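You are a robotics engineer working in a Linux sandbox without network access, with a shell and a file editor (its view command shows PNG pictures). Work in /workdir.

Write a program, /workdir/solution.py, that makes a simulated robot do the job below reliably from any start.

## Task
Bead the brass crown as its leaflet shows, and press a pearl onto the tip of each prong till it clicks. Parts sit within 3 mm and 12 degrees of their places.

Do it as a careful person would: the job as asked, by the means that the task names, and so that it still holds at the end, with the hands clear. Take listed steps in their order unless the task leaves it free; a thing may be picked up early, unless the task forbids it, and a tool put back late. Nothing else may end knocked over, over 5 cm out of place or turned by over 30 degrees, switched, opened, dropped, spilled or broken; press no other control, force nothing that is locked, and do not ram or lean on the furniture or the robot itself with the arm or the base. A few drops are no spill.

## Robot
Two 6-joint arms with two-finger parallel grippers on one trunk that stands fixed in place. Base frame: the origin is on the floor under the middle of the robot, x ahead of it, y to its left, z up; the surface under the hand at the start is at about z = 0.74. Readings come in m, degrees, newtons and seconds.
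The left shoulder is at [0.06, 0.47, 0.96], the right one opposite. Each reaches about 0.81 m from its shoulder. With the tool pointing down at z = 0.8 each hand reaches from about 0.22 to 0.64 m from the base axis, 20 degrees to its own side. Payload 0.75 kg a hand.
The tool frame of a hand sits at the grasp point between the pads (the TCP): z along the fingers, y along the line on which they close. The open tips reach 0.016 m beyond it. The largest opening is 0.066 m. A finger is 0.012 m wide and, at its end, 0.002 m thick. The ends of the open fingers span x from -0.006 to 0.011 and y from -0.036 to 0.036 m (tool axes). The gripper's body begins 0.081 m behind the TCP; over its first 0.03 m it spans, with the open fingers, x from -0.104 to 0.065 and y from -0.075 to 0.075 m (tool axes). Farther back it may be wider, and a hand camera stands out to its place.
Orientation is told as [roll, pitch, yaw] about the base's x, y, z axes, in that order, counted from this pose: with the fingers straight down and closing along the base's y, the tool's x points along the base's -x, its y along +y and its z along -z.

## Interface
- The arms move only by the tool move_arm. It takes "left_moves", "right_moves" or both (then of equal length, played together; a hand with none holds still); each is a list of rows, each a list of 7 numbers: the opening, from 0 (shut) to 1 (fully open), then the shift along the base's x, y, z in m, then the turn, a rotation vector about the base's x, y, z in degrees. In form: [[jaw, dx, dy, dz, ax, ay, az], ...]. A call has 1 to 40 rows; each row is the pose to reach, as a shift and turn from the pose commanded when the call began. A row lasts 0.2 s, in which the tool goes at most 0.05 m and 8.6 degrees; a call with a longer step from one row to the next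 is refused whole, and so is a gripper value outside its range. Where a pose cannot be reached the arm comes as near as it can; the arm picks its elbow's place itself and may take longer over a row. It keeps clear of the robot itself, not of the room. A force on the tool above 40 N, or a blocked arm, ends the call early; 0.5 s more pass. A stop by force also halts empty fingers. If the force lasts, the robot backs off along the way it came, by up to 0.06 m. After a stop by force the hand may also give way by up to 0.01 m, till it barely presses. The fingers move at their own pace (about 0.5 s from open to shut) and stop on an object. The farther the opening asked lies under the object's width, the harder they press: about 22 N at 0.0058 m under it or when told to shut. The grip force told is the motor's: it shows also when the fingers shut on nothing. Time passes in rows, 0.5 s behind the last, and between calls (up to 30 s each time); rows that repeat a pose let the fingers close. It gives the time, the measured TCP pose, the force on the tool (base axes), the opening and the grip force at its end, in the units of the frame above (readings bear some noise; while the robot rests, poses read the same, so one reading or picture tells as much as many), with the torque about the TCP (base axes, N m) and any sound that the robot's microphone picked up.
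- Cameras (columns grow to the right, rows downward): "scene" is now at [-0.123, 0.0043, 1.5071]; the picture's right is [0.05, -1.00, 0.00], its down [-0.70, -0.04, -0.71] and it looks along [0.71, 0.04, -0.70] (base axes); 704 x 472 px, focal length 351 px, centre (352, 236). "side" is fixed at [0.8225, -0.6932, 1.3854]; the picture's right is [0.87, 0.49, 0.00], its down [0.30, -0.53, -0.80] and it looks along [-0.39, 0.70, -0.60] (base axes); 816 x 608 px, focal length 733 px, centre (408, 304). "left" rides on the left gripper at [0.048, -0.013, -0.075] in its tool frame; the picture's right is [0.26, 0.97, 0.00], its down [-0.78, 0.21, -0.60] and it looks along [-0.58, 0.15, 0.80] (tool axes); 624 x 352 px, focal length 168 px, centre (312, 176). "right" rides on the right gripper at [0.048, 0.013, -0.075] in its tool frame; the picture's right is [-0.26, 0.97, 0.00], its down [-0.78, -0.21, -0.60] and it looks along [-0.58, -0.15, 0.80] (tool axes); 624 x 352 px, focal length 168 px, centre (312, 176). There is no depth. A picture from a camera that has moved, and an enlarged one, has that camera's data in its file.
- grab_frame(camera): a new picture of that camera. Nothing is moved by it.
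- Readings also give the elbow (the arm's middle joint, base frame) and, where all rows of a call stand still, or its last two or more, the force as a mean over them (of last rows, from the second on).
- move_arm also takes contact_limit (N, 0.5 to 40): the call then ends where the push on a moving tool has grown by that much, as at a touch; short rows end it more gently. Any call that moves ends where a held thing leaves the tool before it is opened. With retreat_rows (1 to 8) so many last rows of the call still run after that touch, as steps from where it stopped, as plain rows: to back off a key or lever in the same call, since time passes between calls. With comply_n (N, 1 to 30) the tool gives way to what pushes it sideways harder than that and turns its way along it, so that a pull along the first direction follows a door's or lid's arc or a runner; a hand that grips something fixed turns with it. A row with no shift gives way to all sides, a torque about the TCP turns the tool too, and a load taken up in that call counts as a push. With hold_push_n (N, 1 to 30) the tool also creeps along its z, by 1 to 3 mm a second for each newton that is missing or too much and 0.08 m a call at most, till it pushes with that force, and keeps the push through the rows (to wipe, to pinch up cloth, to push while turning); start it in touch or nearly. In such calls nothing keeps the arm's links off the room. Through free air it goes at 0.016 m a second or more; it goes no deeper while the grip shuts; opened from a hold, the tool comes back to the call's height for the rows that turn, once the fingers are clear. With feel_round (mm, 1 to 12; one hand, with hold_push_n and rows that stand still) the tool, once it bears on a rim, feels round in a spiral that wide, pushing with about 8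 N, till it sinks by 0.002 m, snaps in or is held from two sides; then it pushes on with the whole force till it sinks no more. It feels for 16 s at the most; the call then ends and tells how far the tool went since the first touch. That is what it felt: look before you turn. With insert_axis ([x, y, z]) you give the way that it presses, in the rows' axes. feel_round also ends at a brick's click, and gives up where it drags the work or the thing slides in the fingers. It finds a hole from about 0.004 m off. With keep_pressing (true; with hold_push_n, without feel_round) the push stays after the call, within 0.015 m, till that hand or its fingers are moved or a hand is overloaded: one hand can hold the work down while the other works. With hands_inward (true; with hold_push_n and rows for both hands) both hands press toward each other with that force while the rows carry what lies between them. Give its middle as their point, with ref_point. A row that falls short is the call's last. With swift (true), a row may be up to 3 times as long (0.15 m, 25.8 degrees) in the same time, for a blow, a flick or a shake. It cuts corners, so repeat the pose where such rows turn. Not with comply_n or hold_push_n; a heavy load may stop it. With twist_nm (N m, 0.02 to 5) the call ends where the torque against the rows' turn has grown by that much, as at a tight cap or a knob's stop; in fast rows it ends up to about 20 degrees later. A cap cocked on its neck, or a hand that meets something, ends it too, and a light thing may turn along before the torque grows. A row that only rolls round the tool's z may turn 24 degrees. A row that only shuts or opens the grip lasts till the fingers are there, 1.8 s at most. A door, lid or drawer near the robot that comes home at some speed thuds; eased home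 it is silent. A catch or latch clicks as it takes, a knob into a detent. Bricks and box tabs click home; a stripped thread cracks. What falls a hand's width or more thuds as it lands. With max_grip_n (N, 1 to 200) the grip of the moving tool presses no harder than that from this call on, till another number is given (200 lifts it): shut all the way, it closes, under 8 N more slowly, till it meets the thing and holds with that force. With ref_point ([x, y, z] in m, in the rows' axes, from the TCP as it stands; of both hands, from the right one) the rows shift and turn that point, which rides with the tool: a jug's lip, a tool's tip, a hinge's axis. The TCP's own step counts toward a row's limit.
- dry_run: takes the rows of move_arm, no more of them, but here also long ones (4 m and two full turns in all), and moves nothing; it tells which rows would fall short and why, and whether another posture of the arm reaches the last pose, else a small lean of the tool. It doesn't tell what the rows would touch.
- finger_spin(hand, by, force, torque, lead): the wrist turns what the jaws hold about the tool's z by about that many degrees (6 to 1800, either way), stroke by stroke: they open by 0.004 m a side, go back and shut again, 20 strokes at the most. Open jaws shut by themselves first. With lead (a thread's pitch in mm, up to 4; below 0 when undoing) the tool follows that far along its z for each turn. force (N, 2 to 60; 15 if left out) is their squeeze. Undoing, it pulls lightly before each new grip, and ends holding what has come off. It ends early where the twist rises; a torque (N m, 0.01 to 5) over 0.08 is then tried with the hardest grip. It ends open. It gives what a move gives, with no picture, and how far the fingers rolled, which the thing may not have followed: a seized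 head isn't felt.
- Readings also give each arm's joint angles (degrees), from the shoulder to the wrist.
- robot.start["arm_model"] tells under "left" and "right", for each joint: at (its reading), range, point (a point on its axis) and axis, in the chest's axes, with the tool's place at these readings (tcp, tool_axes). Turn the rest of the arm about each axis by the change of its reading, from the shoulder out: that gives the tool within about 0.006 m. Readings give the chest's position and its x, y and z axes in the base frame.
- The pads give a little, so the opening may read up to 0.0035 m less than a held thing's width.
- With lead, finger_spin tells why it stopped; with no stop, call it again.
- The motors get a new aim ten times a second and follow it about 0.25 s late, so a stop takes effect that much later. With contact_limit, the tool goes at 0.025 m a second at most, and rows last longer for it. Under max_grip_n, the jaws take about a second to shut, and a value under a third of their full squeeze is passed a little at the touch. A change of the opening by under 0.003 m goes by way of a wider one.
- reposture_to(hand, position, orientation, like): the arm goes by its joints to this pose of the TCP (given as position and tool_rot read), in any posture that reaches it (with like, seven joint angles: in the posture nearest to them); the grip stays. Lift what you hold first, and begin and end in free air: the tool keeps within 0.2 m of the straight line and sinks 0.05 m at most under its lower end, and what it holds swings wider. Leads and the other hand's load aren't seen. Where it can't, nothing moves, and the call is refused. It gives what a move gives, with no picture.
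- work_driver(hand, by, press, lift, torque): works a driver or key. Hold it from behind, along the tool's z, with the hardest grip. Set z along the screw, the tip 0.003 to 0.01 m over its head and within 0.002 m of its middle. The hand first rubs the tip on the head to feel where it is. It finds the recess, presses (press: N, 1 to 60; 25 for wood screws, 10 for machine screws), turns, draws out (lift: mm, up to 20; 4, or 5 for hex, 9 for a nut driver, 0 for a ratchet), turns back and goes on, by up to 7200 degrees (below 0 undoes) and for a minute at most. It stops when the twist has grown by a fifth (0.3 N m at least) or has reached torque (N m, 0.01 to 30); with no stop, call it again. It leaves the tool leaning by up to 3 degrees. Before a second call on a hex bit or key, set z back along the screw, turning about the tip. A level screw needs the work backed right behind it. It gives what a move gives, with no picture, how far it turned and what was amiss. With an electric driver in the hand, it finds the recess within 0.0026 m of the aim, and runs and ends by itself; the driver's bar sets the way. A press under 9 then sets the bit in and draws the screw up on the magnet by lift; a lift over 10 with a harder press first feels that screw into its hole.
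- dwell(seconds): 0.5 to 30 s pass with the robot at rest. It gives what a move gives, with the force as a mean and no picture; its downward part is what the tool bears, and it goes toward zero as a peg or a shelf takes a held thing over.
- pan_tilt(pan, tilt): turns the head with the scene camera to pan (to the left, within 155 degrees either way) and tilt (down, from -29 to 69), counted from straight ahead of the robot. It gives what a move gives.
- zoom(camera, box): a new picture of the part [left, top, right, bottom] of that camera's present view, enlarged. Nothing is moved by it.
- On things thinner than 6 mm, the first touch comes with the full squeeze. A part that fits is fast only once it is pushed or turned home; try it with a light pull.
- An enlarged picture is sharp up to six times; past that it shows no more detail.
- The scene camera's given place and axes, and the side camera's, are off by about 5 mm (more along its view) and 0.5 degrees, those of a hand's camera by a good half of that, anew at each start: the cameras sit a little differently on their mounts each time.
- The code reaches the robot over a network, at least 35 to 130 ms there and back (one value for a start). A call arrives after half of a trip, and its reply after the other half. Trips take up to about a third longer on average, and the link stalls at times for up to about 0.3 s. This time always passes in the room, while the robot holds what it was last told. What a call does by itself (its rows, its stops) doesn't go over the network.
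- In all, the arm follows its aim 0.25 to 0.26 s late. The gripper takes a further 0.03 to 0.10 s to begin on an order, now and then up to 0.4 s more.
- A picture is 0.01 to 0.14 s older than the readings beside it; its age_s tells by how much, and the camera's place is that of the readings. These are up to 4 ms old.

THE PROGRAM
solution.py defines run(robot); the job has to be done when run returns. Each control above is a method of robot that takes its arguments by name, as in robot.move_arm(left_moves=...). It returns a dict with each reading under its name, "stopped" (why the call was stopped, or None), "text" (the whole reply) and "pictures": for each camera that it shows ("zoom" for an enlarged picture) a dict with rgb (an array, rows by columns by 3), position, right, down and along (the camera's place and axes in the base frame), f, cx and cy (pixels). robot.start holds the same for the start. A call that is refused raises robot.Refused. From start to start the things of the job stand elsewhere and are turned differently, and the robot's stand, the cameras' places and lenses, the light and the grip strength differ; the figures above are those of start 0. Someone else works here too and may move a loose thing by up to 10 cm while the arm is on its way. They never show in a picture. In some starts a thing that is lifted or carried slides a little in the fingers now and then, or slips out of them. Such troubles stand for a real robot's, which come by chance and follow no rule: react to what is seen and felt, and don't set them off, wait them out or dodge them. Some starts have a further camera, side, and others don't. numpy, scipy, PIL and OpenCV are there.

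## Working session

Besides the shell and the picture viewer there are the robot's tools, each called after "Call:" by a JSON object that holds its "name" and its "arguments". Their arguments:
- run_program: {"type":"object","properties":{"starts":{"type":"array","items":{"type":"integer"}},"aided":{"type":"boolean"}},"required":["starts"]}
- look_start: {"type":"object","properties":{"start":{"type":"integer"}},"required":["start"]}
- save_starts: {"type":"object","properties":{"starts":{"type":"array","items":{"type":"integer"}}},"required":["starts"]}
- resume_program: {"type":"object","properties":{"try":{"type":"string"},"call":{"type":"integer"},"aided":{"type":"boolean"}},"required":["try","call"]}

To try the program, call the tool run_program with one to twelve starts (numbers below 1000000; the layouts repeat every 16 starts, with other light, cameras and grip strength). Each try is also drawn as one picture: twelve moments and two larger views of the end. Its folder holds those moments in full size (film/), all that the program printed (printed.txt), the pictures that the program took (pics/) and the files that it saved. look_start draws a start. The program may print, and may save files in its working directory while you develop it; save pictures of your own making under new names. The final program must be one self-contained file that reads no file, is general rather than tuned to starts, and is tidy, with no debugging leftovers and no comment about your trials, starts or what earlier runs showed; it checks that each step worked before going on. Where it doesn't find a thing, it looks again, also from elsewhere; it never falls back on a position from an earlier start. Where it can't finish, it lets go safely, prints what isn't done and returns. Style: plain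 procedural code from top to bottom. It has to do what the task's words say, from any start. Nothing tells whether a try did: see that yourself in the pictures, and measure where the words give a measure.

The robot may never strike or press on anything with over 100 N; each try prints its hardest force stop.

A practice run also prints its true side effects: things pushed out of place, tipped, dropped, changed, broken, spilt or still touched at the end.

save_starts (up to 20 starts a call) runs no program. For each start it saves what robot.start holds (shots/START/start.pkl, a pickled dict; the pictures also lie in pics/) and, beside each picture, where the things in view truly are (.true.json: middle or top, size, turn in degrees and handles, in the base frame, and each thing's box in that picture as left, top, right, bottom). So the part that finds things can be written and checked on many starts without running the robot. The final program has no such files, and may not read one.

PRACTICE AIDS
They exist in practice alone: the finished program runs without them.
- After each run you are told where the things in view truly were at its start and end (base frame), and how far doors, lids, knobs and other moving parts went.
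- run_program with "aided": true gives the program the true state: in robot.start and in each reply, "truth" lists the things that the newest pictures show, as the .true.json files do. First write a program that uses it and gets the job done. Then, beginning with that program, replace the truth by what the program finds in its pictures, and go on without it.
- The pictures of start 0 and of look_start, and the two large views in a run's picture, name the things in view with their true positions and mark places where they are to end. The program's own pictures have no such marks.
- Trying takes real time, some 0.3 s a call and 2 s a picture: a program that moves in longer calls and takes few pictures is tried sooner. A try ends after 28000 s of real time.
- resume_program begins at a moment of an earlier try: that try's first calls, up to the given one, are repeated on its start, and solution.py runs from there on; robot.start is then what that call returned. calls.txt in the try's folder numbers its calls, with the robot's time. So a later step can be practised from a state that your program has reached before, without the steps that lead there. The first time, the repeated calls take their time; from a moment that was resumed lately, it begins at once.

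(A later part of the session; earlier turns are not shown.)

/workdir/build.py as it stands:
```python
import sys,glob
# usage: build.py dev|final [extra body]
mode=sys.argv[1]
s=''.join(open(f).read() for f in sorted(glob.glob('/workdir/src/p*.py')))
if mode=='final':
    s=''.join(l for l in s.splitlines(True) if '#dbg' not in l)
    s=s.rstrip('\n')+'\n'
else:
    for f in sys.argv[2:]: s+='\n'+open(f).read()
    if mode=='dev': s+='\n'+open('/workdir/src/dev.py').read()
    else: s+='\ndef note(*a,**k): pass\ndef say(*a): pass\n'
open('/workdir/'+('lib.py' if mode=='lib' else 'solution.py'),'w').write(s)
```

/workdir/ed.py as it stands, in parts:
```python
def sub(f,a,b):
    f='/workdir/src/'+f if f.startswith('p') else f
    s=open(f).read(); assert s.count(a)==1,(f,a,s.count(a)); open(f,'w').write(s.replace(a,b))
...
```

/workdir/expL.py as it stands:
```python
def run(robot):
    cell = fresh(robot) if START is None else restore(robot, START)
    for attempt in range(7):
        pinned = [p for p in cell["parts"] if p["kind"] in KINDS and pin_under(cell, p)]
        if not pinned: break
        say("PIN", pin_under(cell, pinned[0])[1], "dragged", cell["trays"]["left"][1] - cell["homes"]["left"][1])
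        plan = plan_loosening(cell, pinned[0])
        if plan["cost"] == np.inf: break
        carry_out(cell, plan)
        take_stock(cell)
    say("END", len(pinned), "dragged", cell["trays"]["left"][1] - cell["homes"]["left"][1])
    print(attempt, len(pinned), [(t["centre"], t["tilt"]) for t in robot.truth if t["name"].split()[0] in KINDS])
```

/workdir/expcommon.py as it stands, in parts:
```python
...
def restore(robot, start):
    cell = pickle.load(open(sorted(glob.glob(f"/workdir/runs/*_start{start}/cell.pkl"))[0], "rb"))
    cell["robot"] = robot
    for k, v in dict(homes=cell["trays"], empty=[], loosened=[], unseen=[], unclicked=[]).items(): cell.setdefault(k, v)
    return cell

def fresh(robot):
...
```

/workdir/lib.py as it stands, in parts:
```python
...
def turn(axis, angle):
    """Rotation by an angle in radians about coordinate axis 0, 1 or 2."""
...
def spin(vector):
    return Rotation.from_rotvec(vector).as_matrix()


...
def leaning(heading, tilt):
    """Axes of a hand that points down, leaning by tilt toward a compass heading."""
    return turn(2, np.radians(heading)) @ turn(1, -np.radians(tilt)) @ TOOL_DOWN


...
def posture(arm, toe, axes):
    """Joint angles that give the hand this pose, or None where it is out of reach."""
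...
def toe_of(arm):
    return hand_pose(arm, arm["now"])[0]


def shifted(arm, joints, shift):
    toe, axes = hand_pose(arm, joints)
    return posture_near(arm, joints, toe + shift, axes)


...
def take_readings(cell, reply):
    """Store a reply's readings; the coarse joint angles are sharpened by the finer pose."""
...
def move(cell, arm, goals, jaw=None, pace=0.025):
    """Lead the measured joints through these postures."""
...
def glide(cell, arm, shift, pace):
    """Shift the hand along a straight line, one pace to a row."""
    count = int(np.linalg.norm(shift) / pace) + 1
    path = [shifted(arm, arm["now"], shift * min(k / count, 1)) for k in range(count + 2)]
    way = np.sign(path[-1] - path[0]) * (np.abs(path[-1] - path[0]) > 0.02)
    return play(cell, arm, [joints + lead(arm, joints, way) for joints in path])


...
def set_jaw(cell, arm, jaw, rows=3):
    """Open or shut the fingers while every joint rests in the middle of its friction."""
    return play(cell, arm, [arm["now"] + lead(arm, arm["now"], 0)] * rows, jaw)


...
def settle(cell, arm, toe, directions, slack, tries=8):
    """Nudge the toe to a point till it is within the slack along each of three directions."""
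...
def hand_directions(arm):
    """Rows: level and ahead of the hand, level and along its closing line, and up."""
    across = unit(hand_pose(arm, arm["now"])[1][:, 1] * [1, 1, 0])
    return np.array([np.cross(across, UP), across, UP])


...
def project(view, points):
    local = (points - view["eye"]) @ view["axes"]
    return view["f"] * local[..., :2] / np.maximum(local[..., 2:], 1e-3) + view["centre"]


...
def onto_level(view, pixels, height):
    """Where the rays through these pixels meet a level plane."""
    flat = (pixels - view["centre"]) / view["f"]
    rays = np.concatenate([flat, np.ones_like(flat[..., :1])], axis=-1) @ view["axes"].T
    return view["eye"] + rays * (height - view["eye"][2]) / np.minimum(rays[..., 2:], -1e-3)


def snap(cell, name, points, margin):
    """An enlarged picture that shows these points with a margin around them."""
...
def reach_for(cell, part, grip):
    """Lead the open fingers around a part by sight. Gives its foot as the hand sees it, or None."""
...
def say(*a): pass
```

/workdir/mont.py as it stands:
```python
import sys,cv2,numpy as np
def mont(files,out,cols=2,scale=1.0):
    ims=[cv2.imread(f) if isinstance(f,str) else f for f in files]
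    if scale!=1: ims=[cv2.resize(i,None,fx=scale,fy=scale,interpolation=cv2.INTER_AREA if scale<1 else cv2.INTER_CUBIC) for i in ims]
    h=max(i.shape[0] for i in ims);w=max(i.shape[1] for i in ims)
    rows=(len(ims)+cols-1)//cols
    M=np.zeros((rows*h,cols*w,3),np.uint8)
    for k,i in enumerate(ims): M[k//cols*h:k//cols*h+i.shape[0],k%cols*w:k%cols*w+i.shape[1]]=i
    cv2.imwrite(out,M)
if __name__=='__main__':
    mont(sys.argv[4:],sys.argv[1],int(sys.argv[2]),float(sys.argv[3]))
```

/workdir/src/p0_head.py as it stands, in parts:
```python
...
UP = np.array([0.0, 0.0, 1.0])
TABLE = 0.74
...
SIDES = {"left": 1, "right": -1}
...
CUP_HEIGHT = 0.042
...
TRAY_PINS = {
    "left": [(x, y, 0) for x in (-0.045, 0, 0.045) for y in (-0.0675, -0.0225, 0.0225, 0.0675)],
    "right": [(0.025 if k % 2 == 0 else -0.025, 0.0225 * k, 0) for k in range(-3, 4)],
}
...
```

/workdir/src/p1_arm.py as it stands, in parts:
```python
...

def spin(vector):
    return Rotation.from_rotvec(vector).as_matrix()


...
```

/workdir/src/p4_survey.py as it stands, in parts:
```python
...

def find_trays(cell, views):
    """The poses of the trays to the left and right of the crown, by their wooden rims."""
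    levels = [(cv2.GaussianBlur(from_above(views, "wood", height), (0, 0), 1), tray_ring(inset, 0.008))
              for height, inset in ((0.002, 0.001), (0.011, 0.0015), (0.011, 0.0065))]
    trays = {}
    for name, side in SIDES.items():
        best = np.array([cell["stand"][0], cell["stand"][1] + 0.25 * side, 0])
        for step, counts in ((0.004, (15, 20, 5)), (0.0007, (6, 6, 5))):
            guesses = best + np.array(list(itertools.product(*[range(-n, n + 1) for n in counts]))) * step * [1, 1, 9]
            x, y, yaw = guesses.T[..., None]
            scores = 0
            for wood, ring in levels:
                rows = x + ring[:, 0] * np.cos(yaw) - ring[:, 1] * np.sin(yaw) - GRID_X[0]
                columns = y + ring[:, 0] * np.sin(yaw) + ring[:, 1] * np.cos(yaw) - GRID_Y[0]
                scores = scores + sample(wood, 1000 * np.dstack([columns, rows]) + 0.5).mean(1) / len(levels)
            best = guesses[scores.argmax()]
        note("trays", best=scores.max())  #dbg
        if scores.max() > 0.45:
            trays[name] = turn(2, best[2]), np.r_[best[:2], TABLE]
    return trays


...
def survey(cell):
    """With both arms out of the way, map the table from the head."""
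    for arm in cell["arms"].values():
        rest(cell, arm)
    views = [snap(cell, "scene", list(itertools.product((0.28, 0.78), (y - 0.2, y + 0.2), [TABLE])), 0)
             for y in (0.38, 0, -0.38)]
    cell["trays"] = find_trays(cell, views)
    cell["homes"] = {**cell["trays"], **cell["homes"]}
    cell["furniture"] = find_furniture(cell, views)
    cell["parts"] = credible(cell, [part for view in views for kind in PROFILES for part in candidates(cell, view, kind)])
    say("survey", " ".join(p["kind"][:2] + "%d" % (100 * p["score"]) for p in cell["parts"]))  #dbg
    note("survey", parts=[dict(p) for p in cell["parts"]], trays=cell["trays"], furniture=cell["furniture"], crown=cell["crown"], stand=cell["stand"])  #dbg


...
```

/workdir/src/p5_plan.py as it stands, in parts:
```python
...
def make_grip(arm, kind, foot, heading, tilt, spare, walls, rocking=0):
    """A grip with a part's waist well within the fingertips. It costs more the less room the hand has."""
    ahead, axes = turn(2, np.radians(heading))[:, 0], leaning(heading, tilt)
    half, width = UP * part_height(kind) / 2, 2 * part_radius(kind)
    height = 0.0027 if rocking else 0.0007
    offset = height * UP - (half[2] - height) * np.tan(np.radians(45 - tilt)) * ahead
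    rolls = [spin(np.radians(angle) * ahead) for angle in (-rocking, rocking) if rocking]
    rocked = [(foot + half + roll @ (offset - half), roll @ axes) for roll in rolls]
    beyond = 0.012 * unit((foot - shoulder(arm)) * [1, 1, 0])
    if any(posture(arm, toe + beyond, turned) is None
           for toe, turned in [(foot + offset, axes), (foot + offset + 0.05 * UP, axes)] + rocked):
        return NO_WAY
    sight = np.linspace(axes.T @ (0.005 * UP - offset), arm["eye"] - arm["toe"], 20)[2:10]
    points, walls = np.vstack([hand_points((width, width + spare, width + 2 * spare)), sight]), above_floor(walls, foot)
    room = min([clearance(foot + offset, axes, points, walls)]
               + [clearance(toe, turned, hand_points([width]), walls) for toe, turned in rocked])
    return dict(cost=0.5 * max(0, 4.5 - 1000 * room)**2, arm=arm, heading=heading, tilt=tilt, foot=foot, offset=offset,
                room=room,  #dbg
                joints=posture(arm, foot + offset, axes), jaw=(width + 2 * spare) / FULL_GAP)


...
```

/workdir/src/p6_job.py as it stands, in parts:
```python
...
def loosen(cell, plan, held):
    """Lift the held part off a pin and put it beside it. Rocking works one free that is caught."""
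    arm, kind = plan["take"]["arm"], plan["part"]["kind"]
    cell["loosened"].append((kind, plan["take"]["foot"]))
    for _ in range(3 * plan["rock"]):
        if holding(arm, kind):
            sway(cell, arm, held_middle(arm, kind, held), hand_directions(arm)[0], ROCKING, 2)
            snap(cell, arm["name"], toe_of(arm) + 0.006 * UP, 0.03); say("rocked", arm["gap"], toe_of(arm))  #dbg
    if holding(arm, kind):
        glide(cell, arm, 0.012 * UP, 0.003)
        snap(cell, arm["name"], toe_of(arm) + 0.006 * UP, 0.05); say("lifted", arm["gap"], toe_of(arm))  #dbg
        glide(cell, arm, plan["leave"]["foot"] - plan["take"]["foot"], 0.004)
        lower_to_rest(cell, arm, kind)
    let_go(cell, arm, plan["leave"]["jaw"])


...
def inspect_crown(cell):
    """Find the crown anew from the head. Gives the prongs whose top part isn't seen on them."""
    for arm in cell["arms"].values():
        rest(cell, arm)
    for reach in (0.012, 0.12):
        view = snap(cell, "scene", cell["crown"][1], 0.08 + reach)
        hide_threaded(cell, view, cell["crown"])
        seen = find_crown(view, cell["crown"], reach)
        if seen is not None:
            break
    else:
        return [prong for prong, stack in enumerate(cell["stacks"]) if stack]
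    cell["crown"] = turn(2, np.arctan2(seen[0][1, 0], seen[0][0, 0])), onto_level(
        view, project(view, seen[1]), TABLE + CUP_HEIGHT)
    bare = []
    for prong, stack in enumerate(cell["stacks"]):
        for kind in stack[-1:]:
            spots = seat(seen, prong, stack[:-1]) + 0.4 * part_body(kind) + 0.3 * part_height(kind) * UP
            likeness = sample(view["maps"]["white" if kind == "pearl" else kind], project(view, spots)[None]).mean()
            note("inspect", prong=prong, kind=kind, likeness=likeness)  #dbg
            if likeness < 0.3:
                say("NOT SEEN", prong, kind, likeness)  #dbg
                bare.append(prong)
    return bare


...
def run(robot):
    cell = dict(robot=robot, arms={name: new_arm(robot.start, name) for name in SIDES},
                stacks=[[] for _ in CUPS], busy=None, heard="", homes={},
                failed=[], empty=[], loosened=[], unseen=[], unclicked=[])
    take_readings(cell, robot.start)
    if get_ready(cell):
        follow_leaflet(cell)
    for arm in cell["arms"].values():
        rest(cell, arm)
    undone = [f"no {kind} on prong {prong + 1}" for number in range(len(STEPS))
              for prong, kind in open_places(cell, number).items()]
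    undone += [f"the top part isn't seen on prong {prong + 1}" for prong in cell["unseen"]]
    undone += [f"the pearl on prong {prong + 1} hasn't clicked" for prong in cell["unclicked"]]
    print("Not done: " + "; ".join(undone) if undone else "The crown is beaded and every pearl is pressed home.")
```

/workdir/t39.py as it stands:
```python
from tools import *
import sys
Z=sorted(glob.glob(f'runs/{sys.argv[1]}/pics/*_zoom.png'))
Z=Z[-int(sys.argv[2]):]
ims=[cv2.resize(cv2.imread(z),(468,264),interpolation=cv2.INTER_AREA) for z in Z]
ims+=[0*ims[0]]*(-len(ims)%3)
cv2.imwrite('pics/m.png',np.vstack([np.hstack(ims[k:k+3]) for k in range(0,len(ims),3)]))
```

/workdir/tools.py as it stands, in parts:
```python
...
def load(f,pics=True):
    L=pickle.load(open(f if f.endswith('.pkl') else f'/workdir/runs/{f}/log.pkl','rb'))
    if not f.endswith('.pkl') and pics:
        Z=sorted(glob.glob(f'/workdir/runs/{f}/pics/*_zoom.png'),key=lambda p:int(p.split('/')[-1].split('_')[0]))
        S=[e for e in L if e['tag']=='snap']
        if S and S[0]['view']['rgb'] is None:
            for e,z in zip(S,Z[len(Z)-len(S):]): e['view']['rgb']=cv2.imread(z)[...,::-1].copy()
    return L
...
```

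```bash
cd /workdir; cat > expO.py <<'E'
def run(robot):
    cell = fresh(robot) if START is None else restore(robot, START)
    part = min((p for p in cell["parts"] if p["kind"] == "red"), key=lambda p: -p["foot"][2])
    taxes, middle = cell["trays"]["left"]
    pin = min([middle + taxes @ pin - part["foot"] for pin in TRAY_PINS["left"]], key=np.linalg.norm) * [1, 1, 0]
    arm = cell["arms"]["left"]
    heading = np.degrees(np.arctan2(taxes[1, 0], taxes[0, 0])) + DH
    tilt = 16
    offset = 0.0097 * UP + leaning(heading, tilt) @ np.array([0.006, 0, 0.007])
    grip = dict(arm=arm, heading=heading, tilt=tilt, foot=part["foot"], jaw=0.5, offset=offset, joints=posture(arm, part["foot"] + offset, leaning(heading, tilt)))
    say("pin", pin, part["foot"], heading, (part["foot"] - middle) @ taxes)
    foot = reach_for(cell, part, grip)
    def report(tag):
        snap(cell, "left", foot + 0.005 * UP, 0.05)
        t = min([t for t in robot.truth if t["name"].startswith("red")], key=lambda t: np.linalg.norm(np.array(t["centre"]) - part["foot"]))
        say(tag, "tilt %d %s yaw %d" % (t["tilt"], t["centre"], t["yaw"]), "gap", arm["gap"], toe_of(arm) - foot)
    across = turn(2, np.radians(heading))[:, 1]
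    far = SIGN * (0.0094 if SIGN > 0 else 0.0094)
    other = (-0.1 - ((part["foot"] - middle) @ taxes)[1]) / (across @ taxes[:, 1]) if SIGN > 0 else pin @ across + 0.0465
    roll = spin(np.radians(ROLL) * turn(2, np.radians(heading))[:, 0])
    toe = foot + offset + across * (far + other) / 2; toe[2] = foot[2] + HEIGHT
    q = posture(arm, toe, roll @ leaning(heading, tilt))
    glide(cell, arm, 0.025 * UP, 0.006)
    move(cell, arm, [shifted(arm, q, 0.025 * UP)], 0.95)
    glide(cell, arm, toe + 0.002 * UP - toe_of(arm), 0.005)
    settle(cell, arm, toe, hand_directions(arm), (0.001, 0.001, 0.001), tries=3)
    report("open")
    set_jaw(cell, arm, 0, rows=4); report("squeeze")
    take_readings(cell, robot.dwell(seconds=20)); report("dwell")
    for k in range(2):
        set_jaw(cell, arm, 0.85, rows=3); report("open")
        set_jaw(cell, arm, 0, rows=4); report("squeeze")
    set_jaw(cell, arm, 0.9, rows=3); glide(cell, arm, 0.025 * UP, 0.006); report("end")
E
cat > st.py <<'E'
START=0;DH=-8;SIGN=1;ROLL=10;HEIGHT=0.001
E
python3 build.py dev expcommon.py st.py expO.py
```

```text
(no output)
```

Call:
{"name": "resume_program", "arguments": {"try": "017_start0", "call": 18, "aided": true}}

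```text
start 0: the program ran to its end; ended at 94 s after 29 calls; force stops 0; side effects: none; picture: runs/040_start0/film.png
truly, at the start (base frame, m): blue crown bead middle [0.414, 0.231, 0.747], turned -51.0 degrees; green crown bead middle [0.465, 0.237, 0.747], turned 153.0 degrees; red crown bead middle [0.388, 0.153, 0.749], turned 123.0 degrees; green crown bead middle [0.602, 0.353, 0.747], turned 108.0 degrees; red crown bead middle [0.435, -0.115, 0.749], turned -16.0 degrees; yellow crown bead middle [0.458, 0.307, 0.745], turned -120.0 degrees; red crown bead middle [0.579, 0.165, 0.756], turned 46.0 degrees; green crown bead middle [0.661, 0.337, 0.747], turned 171.0 degrees; blue crown bead middle [0.457, 0.076, 0.747], turned 129.0 degrees; pearl middle [0.61, -0.303, 0.753], turned -147.0 degrees; pearl middle [0.528, -0.3, 0.753], turned 169.0 degrees; pearl middle [0.426, -0.294, 0.747], turned 79.0 degrees; pearl middle [0.654, -0.236, 0.753], turned -150.0 degrees; pearl middle [0.438, -0.249, 0.747], turned -5.0 degrees; pearl middle [0.427, -0.159, 0.747], turned 171.0 degrees; pearl middle [0.416, -0.381, 0.747], turned 136.0 degrees
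truly, at the end (base frame, m): blue crown bead middle [0.414, 0.231, 0.747], turned -51.0 degrees; green crown bead middle [0.465, 0.237, 0.747], turned 153.0 degrees; red crown bead middle [0.388, 0.153, 0.749], turned 123.0 degrees; green crown bead middle [0.602, 0.353, 0.747], turned 108.0 degrees; red crown bead middle [0.435, -0.115, 0.749], turned -16.0 degrees; yellow crown bead middle [0.458, 0.307, 0.745], turned -120.0 degrees; red crown bead middle [0.591, 0.171, 0.756], turned 50.0 degrees; green crown bead middle [0.661, 0.337, 0.747], turned 171.0 degrees; blue crown bead middle [0.457, 0.076, 0.747], turned 129.0 degrees; pearl middle [0.61, -0.303, 0.753], turned -147.0 degrees; pearl middle [0.528, -0.3, 0.753], turned 169.0 degrees; pearl middle [0.426, -0.294, 0.747], turned 79.0 degrees; pearl middle [0.654, -0.236, 0.753], turned -150.0 degrees; pearl middle [0.438, -0.249, 0.747], turned -5.0 degrees; pearl middle [0.427, -0.159, 0.747], turned 171.0 degrees; pearl middle [0.416, -0.381, 0.747], turned 136.0 degrees
wall 94 cpu 3
```

```bash
cd /workdir; cut -c1-170 runs/040_start0/say.txt | grep -v "^left\|^right"; python3 t39.py 040_start0 8
```

```text
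   0 pin [-1.6 -4.5 -0.0] [577.5 159.8 746.0] -9.7017 [1.4 -18.0 6.0]
   2 see red [7.7 1.9 -33.4]
   4 see red [-0.0 -0.1 -21.6]
   6 see red [0.9 -1.5 0.4]
   7 before grip [0.1 0.3 0.3]
  14 open tilt 2 [0.588, 0.169, 0.756] yaw 49 gap 0.0623 [-7.4 -34.5 5.6]
  16 squeeze tilt 1 [0.588, 0.172, 0.756] yaw 49 gap 0.0000 [-8.9 -35.2 3.2]
  18 dwell tilt 1 [0.588, 0.172, 0.756] yaw 49 gap 0.0000 [-8.2 -34.7 4.9]
  20 open tilt 2 [0.588, 0.172, 0.756] yaw 49 gap 0.0565 [-7.6 -33.6 5.1]
  22 squeeze tilt 2 [0.588, 0.172, 0.756] yaw 49 gap 0.0000 [-8.3 -32.9 2.9]
  24 open tilt 2 [0.589, 0.17, 0.756] yaw 49 gap 0.0559 [-6.6 -31.3 5.2]
  26 squeeze tilt 2 [0.589, 0.17, 0.756] yaw 50 gap 0.0000 [-7.7 -31.1 3.3]
  29 end tilt 2 [0.591, 0.171, 0.756] yaw 51 gap 0.0594 [-9.1 -31.9 26.6]
```

View /workdir/pics/m.png

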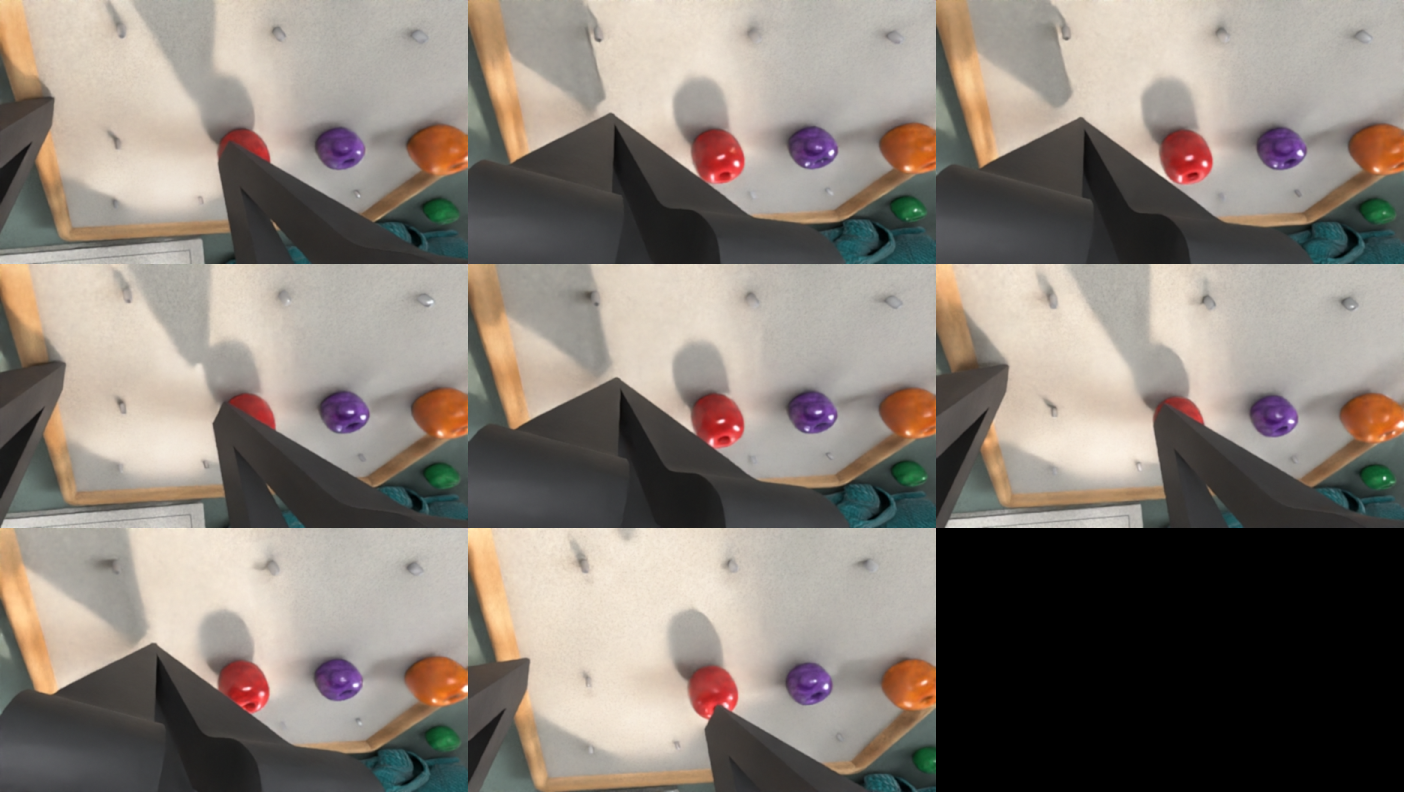

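```bash
cd /workdir; python3 - <<'E'
s=open('expO.py').read()
a=s.index("    far = SIGN"); b=s.index("    roll = spin")
s=s[:a]+"    far = 0.0094; other = pin @ across - 0.0465\n"+s[b:]
open('expO.py','w').write(s)
E
cat > st.py <<'E'
START=0;DH=0;SIGN=1;ROLL=4;HEIGHT=0.0028
E
python3 build.py dev expcommon.py st.py expO.py
```

```text
(no output)
```

Call:
{"name": "resume_program", "arguments": {"try": "017_start0", "call": 18, "aided": true}}

```text
start 0: the program ran to its end; ended at 92 s after 27 calls; force stops 0; side effects: none; picture: runs/041_start0/film.png
truly, at the start (base frame, m): blue crown bead middle [0.414, 0.231, 0.747], turned -51.0 degrees; green crown bead middle [0.465, 0.237, 0.747], turned 153.0 degrees; red crown bead middle [0.388, 0.153, 0.749], turned 123.0 degrees; green crown bead middle [0.602, 0.353, 0.747], turned 108.0 degrees; red crown bead middle [0.435, -0.115, 0.749], turned -16.0 degrees; yellow crown bead middle [0.458, 0.307, 0.745], turned -120.0 degrees; red crown bead middle [0.579, 0.165, 0.756], turned 46.0 degrees; green crown bead middle [0.661, 0.337, 0.747], turned 171.0 degrees; blue crown bead middle [0.457, 0.076, 0.747], turned 129.0 degrees; pearl middle [0.61, -0.303, 0.753], turned -147.0 degrees; pearl middle [0.528, -0.3, 0.753], turned 169.0 degrees; pearl middle [0.426, -0.294, 0.747], turned 79.0 degrees; pearl middle [0.654, -0.236, 0.753], turned -150.0 degrees; pearl middle [0.438, -0.249, 0.747], turned -5.0 degrees; pearl middle [0.427, -0.159, 0.747], turned 171.0 degrees; pearl middle [0.416, -0.381, 0.747], turned 136.0 degrees
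truly, at the end (base frame, m): blue crown bead middle [0.414, 0.231, 0.747], turned -51.0 degrees; green crown bead middle [0.465, 0.237, 0.747], turned 153.0 degrees; red crown bead middle [0.388, 0.153, 0.749], turned 123.0 degrees; green crown bead middle [0.602, 0.353, 0.747], turned 108.0 degrees; red crown bead middle [0.435, -0.115, 0.749], turned -16.0 degrees; yellow crown bead middle [0.458, 0.307, 0.745], turned -120.0 degrees; red crown bead middle [0.58, 0.146, 0.756], turned 41.0 degrees; green crown bead middle [0.661, 0.337, 0.747], turned 171.0 degrees; blue crown bead middle [0.457, 0.076, 0.747], turned 129.0 degrees; pearl middle [0.61, -0.303, 0.753], turned -147.0 degrees; pearl middle [0.528, -0.3, 0.753], turned 169.0 degrees; pearl middle [0.426, -0.294, 0.747], turned 79.0 degrees; pearl middle [0.654, -0.236, 0.753], turned -150.0 degrees; pearl middle [0.438, -0.249, 0.747], turned -5.0 degrees; pearl middle [0.427, -0.159, 0.747], turned 171.0 degrees; pearl middle [0.416, -0.381, 0.747], turned 136.0 degrees
wall 105 cpu 4
```

```bash
cd /workdir; cut -c1-170 runs/041_start0/say.txt | grep -v "^left\|^right"; python3 t39.py 041_start0 8
```

```text
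   0 pin [-1.6 -4.5 -0.0] [577.5 159.8 746.0] -1.7017 [1.4 -18.0 6.0]
   2 see red [8.7 1.9 -32.8]
   4 see red [0.4 -0.4 -21.9]
   6 see red [-0.5 -0.7 -0.3]
   7 before grip [0.1 -0.1 -0.1]
  12 open tilt 5 [0.579, 0.165, 0.756] yaw 47 gap 0.0630 [-4.2 -20.0 2.4]
  14 squeeze tilt 25 [0.578, 0.146, 0.756] yaw 48 gap 0.0194 [-1.6 -18.3 5.5]
  16 dwell tilt 17 [0.578, 0.146, 0.757] yaw 43 gap 0.0184 [-2.1 -18.6 5.6]
  18 open tilt 17 [0.578, 0.146, 0.756] yaw 42 gap 0.0565 [-2.9 -18.2 3.6]
  20 squeeze tilt 14 [0.579, 0.146, 0.756] yaw 44 gap 0.0186 [-2.5 -18.3 3.7]
  22 open tilt 15 [0.58, 0.146, 0.757] yaw 43 gap 0.0566 [-3.3 -17.9 1.9]
  24 squeeze tilt 15 [0.58, 0.146, 0.756] yaw 39 gap 0.0183 [-2.8 -17.7 1.8]
  27 end tilt 13 [0.58, 0.146, 0.756] yaw 40 gap 0.0595 [-3.5 -17.5 23.5]
```

View /workdir/pics/m.png

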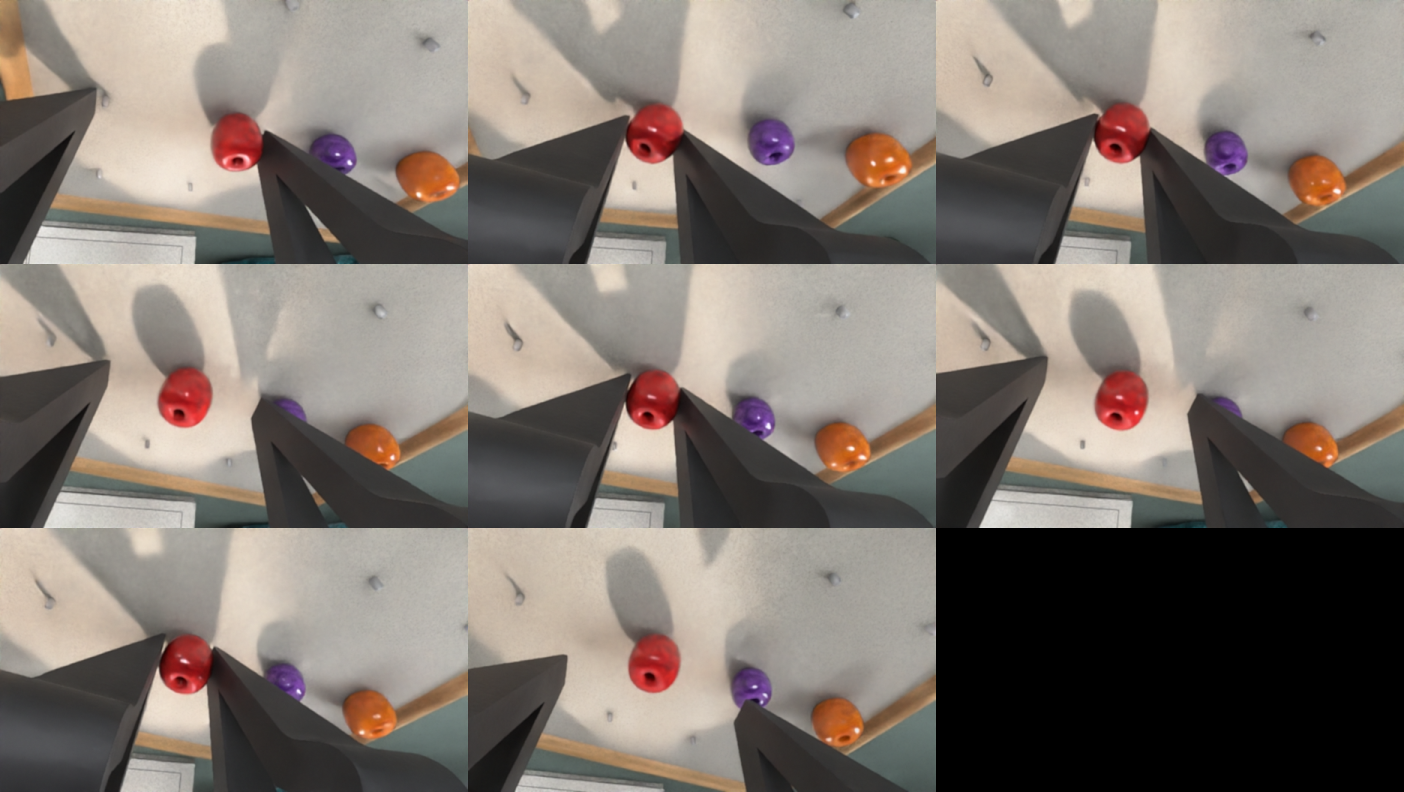

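```bash
cd /workdir; cat > st.py <<'E'
START=0;HEADING=None;GX=0.006;GZ=0.007
SCRIPT=[("go",6,[(0,0.1)]),("go",6,[(0,4)]),("dwell",2),("go",6,[(0,7)]),("dwell",2),("go",0,[(0,0)]),("lift",0.006),("dwell",1),("dwell",3),("dwell",3)]
E
python3 build.py dev expcommon.py st.py expM.py
```

```text
(no output)
```

Call:
{"name": "resume_program", "arguments": {"try": "017_start0", "call": 18, "aided": true}}

```text
start 0: the program ran to its end; ended at 121 s after 19 calls; force stops 0; side effects: crown beads is still touched; picture: runs/042_start0/film.png
truly, at the start (base frame, m): blue crown bead middle [0.414, 0.231, 0.747], turned -51.0 degrees; green crown bead middle [0.465, 0.237, 0.747], turned 153.0 degrees; red crown bead middle [0.388, 0.153, 0.749], turned 123.0 degrees; green crown bead middle [0.602, 0.353, 0.747], turned 108.0 degrees; red crown bead middle [0.435, -0.115, 0.749], turned -16.0 degrees; yellow crown bead middle [0.458, 0.307, 0.745], turned -120.0 degrees; red crown bead middle [0.579, 0.165, 0.756], turned 46.0 degrees; green crown bead middle [0.661, 0.337, 0.747], turned 171.0 degrees; blue crown bead middle [0.457, 0.076, 0.747], turned 129.0 degrees; pearl middle [0.61, -0.303, 0.753], turned -147.0 degrees; pearl middle [0.528, -0.3, 0.753], turned 169.0 degrees; pearl middle [0.426, -0.294, 0.747], turned 79.0 degrees; pearl middle [0.654, -0.236, 0.753], turned -150.0 degrees; pearl middle [0.438, -0.249, 0.747], turned -5.0 degrees; pearl middle [0.427, -0.159, 0.747], turned 171.0 degrees; pearl middle [0.416, -0.381, 0.747], turned 136.0 degrees
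truly, at the end (base frame, m): blue crown bead middle [0.414, 0.231, 0.747], turned -51.0 degrees; green crown bead middle [0.465, 0.237, 0.747], turned 153.0 degrees; red crown bead middle [0.388, 0.153, 0.749], turned 123.0 degrees; green crown bead middle [0.602, 0.353, 0.747], turned 108.0 degrees; red crown bead middle [0.435, -0.115, 0.749], turned -16.0 degrees; yellow crown bead middle [0.458, 0.307, 0.745], turned -120.0 degrees; red crown bead middle [0.558, 0.175, 0.756], turned 54.0 degrees; green crown bead middle [0.661, 0.337, 0.747], turned 171.0 degrees; blue crown bead middle [0.457, 0.076, 0.747], turned 129.0 degrees; pearl middle [0.61, -0.303, 0.753], turned -147.0 degrees; pearl middle [0.528, -0.3, 0.753], turned 169.0 degrees; pearl middle [0.426, -0.294, 0.747], turned 79.0 degrees; pearl middle [0.654, -0.236, 0.753], turned -150.0 degrees; pearl middle [0.438, -0.249, 0.747], turned -5.0 degrees; pearl middle [0.427, -0.159, 0.747], turned 171.0 degrees; pearl middle [0.416, -0.381, 0.747], turned 136.0 degrees
wall 144 cpu 3
```

```bash
cd /workdir; cut -c1-170 runs/042_start0/say.txt | grep -v "^left\|^right"
```

```text
   0 pin [-1.6 -4.5 -0.0] red [577.5 159.8 746.0] 10 -19.3027
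   2 see red [6.0 1.4 -33.4]
   4 see red [0.3 0.1 -21.2]
   6 see red [1.8 -2.0 1.2]
  10 before grip [0.6 -0.6 0.8]
  12 grip tilt 0 [0.579, 0.166, 0.755] yaw 49 held [-6.3 0.0 -7.9] 0.52 gap 17.5 low 0.7 Fz 0.6 decoy [0.0 0.0]
  14 go 0 0.1 tilt 0 [0.578, 0.166, 0.755] yaw 49 held [-6.0 0.1 -7.8] 0.50 gap 17.5 low 0.8 Fz -0.1 decoy [-0.9 0.3]
  16 go 0 4 tilt 0 [0.577, 0.166, 0.755] yaw 49 held [-5.2 0.1 -7.2] 0.46 gap 18.0 low 0.6 Fz 3.2 decoy [-2.1 0.1]
  19 dwell 0 4 tilt 8 [0.558, 0.175, 0.756] yaw 55 held [-6.5 -4.5 -7.2] 0.07 gap 0.0 low 0.8 Fz 1.5 decoy [-19.1 9.8]
```

```bash
cd /workdir; python3 t16.py 042_start0 10 20 red | grep -v "0.388\|0.435"; python3 - <<'E'
from tools import *
L=load('042_start0',False)
for e in L:
    if e['tag']=='call' and e['name']=='dwell': print({k:v for k,v in e['r'].items() if k.startswith('left') or k in('heard','time')})
E
```

```text
10 move left t55.4 rows3 p[580.6 166.8 763. ] F[15.6, -9.6, -5.2] g33.0  
        red [0.579, 0.165, 0.756] tilt 3
   >> before grip [0.6 -0.6 0.8]
11 move left t56.9 rows4 p[580.8 166.9 762.7] F[16.3, -9.5, 0.6] g17.5  
        red [0.579, 0.166, 0.755] tilt 0
12 zoom left t0.0  
   locate share 0.45 like 0.97 [0.5824 0.2019 0.7455] [-0.7  1.   0.6]
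   >> grip tilt 0 [0.579, 0.166, 0.755] yaw 49 held [-6.3 0.0 -7.9] 0.52 gap 17.5 low 0.7 Fz 0.6 decoy [0.0 0.0
13 move left t58.1 rows1 p[580.2 167.2 762.8] F[16.9, -9.5, -0.1] g17.5  
        red [0.578, 0.166, 0.755] tilt 0
14 zoom left t0.0  
   locate share 0.46 like 0.97 [0.5819 0.2024 0.745 ] [-0.1  0.8 -1. ]
   >> go 0 0.1 tilt 0 [0.578, 0.166, 0.755] yaw 49 held [-6.0 0.1 -7.8] 0.50 gap 17.5 low 0.8 Fz -0.1 decoy [-0
15 move left t59.3 rows1 p[579.9 167.2 762.9] F[17.8, -10.3, 3.2] g18.0  
        red [0.577, 0.166, 0.756] tilt 0
16 zoom left t0.0  
        red [0.577, 0.166, 0.755] tilt 0
   locate share 0.43 like 0.96 [0.5805 0.2021 0.7451] [-0.6  0.1 -0.9]
   >> go 0 4 tilt 0 [0.577, 0.166, 0.755] yaw 49 held [-5.2 0.1 -7.2] 0.46 gap 18.0 low 0.6 Fz 3.2 decoy [-2.1 
17 dwel None t90.3  
        red [0.558, 0.175, 0.756] tilt 3
18 dwel None t120.9  
        red [0.558, 0.175, 0.756] tilt 8
19 zoom left t0.0  
   locate share 0.37 like 0.97 [0.5634 0.2119 0.7451] [-16.5  10.1  -0.9]
   >> dwell 0 4 tilt 8 [0.558, 0.175, 0.756] yaw 55 held [-6.5 -4.5 -7.2] 0.07 gap 0.0 low 0.8 Fz 1.5 decoy [-1
{'time': 90.3, 'left_position': [0.5787, 0.1694, 0.7625], 'left_tool_rot': [-4.0, -7.1, -17.2], 'left_force': [0.8, -0.5, 1.9], 'left_mean force': [2.02, -1.48, 1.63], 'left_torque': [0.02, -0.01, 0.03], 'left_finger_gap': 0.0, 'left_grip_force': 16.8, 'left_joint angles': [29.3, 59.9, 0.0, 49.3, 2.7, 63.1, 10.7], 'left_elbow': [0.311, 0.3277, 1.0594]}
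{'time': 120.9, 'left_position': [0.5788, 0.1697, 0.7625], 'left_tool_rot': [-4.0, -7.1, -17.2], 'left_force': [-0.2, 0.5, 1.5], 'left_mean force': [0.17, -0.32, 1.69], 'left_torque': [-0.02, 0.02, 0.03], 'left_finger_gap': 0.0, 'left_grip_force': 17.3, 'left_joint angles': [29.3, 59.9, 0.0, 49.3, 2.7, 63.1, 10.7], 'left_elbow': [0.3129, 0.328, 1.0601]}
```

```bash
cd /workdir; cat ed.py; python3 - <<'E'
from ed import *
sub('p4_survey.py','''    """The poses of the trays to the left and right of the crown, by their wooden rims."""
''','''    """Update the poses of the trays to the left and right of the crown, by their wooden rims."""
''')
sub('p4_survey.py','''    trays = {}
    for name, side in SIDES.items():
        best = np.array([cell["stand"][0], cell["stand"][1] + 0.25 * side, 0])
        for step, counts in ((0.004, (15, 20, 5)), (0.0007, (6, 6, 5))):
''','''    for name, side in SIDES.items():
        axes, middle = cell["trays"].get(name, (np.eye(3), cell["stand"] + [0, 0.25 * side, 0]))
        best = np.r_[middle[:2], yaw_of(axes)]
        for step, counts in ((0.004, (15, 20, 9)), (0.0007, (6, 6, 5))):
''')
sub('p4_survey.py','''            trays[name] = turn(2, best[2]), np.r_[best[:2], TABLE]
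    return trays
''','''            cell["trays"][name] = turn(2, best[2]), np.r_[best[:2], TABLE]
            cell["homes"].setdefault(name, cell["trays"][name])
''')
sub('p4_survey.py','''    cell["trays"] = find_trays(cell, views)
    cell["homes"] = {**cell["trays"], **cell["homes"]}
''','''    find_trays(cell, views)
''')
sub('p4_survey.py','trays=cell["trays"], furniture','trays=dict(cell["trays"]), furniture')
sub('p1_arm.py','''def spin(vector):''','''def yaw_of(axes):
    return np.arctan2(axes[1, 0], axes[0, 0])


def spin(vector):''')
sub('p3_setup.py','np.arctan2(seen[0][1, 0], seen[0][0, 0])','yaw_of(seen[0])')
sub('p6_job.py','''turn(2, np.arctan2(seen[0][1, 0], seen[0][0, 0])), onto_level(
        view, project(view, seen[1]), TABLE + CUP_HEIGHT)''','''turn(2, yaw_of(seen[0])), onto_level(view, project(view, seen[1]), TABLE + CUP_HEIGHT)''')
sub('p6_job.py','heard="", homes={},','heard="", trays={}, homes={},')
sub('p6_job.py','for _ in range(3 * plan["rock"]):','for _ in range(5 * plan["rock"]):')
sub('p6_job.py','ROCKING, 2)','ROCKING, 10)')
sub('p5_plan.py','height = 0.0027 if rocking','height = 0.0033 if rocking')
sub('expcommon.py','heard="", homes={},','heard="", trays={}, homes={},')
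sub('expcommon.py','dict(homes=cell["trays"],','dict(homes=dict(cell["trays"]),')
E
echo "START=None;KINDS=('red','green')" > st.py; python3 build.py dev expcommon.py st.py expL.py; python3 -c "import solution"; grep -h "grip_force" -m1 /dev/null; python3 - <<'E'
from tools import *
for r in sorted(glob.glob('runs/03[47]_*')+glob.glob('runs/019*')+glob.glob('runs/023*')):
    L=load(r[5:],False)
    print(r[5:],max([e['r'].get('left_grip_force',0) for e in L if e['tag']=='call']),[e['text'][5:40] for e in L if e['tag']=='say' and e['text'].split()[1] in('PIN','pin')][:1])
E
```

```text
def sub(f,a,b):
    f='/workdir/src/'+f if f.startswith('p') else f
    s=open(f).read(); assert s.count(a)==1,(f,a,s.count(a)); open(f,'w').write(s.replace(a,b))
def between(f,a,b,new):
    f='/workdir/src/'+f if f.startswith('p') else f
    s=open(f).read(); i=s.index(a); j=s.index(b,i) if b else len(s); open(f,'w').write(s[:i]+new+s[j:])
019_start5 33.5 ['pin [1.9 4.0 -6.0] red [525.2 269.6']
023_start10 26.5 ['pin [-6.1 -4.9 -6.0] red [621.1 268']
034_start16 33.5 ['pin [-3.3 -3.8 -0.0] red [571.2 170']
034_start21 33.7 ['pin [1.3 3.8 -0.0] red [522.8 256.2']
034_start26 0.1 []
034_start32 23.9 ['pin [-1.0 -4.0 -0.0] red [581.7 163']
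037_start37 33.6 ['PIN [1.5 4.5 -0.0] dragged [0.0 0.0']
037_start42 33.4 ['PIN [-5.3 -4.2 -0.0] dragged [0.0 0']
037_start53 28.4 ['PIN [0.4 4.0 -0.0] dragged [0.0 0.0']
037_start58 27.6 ['PIN [-7.6 -5.4 -0.0] dragged [0.0 0']
037_start69 33.8 ['PIN [2.2 3.9 -0.0] dragged [0.0 0.0']
037_start74 33.7 ['PIN [-5.7 -4.7 -0.0] dragged [0.0 0']
```

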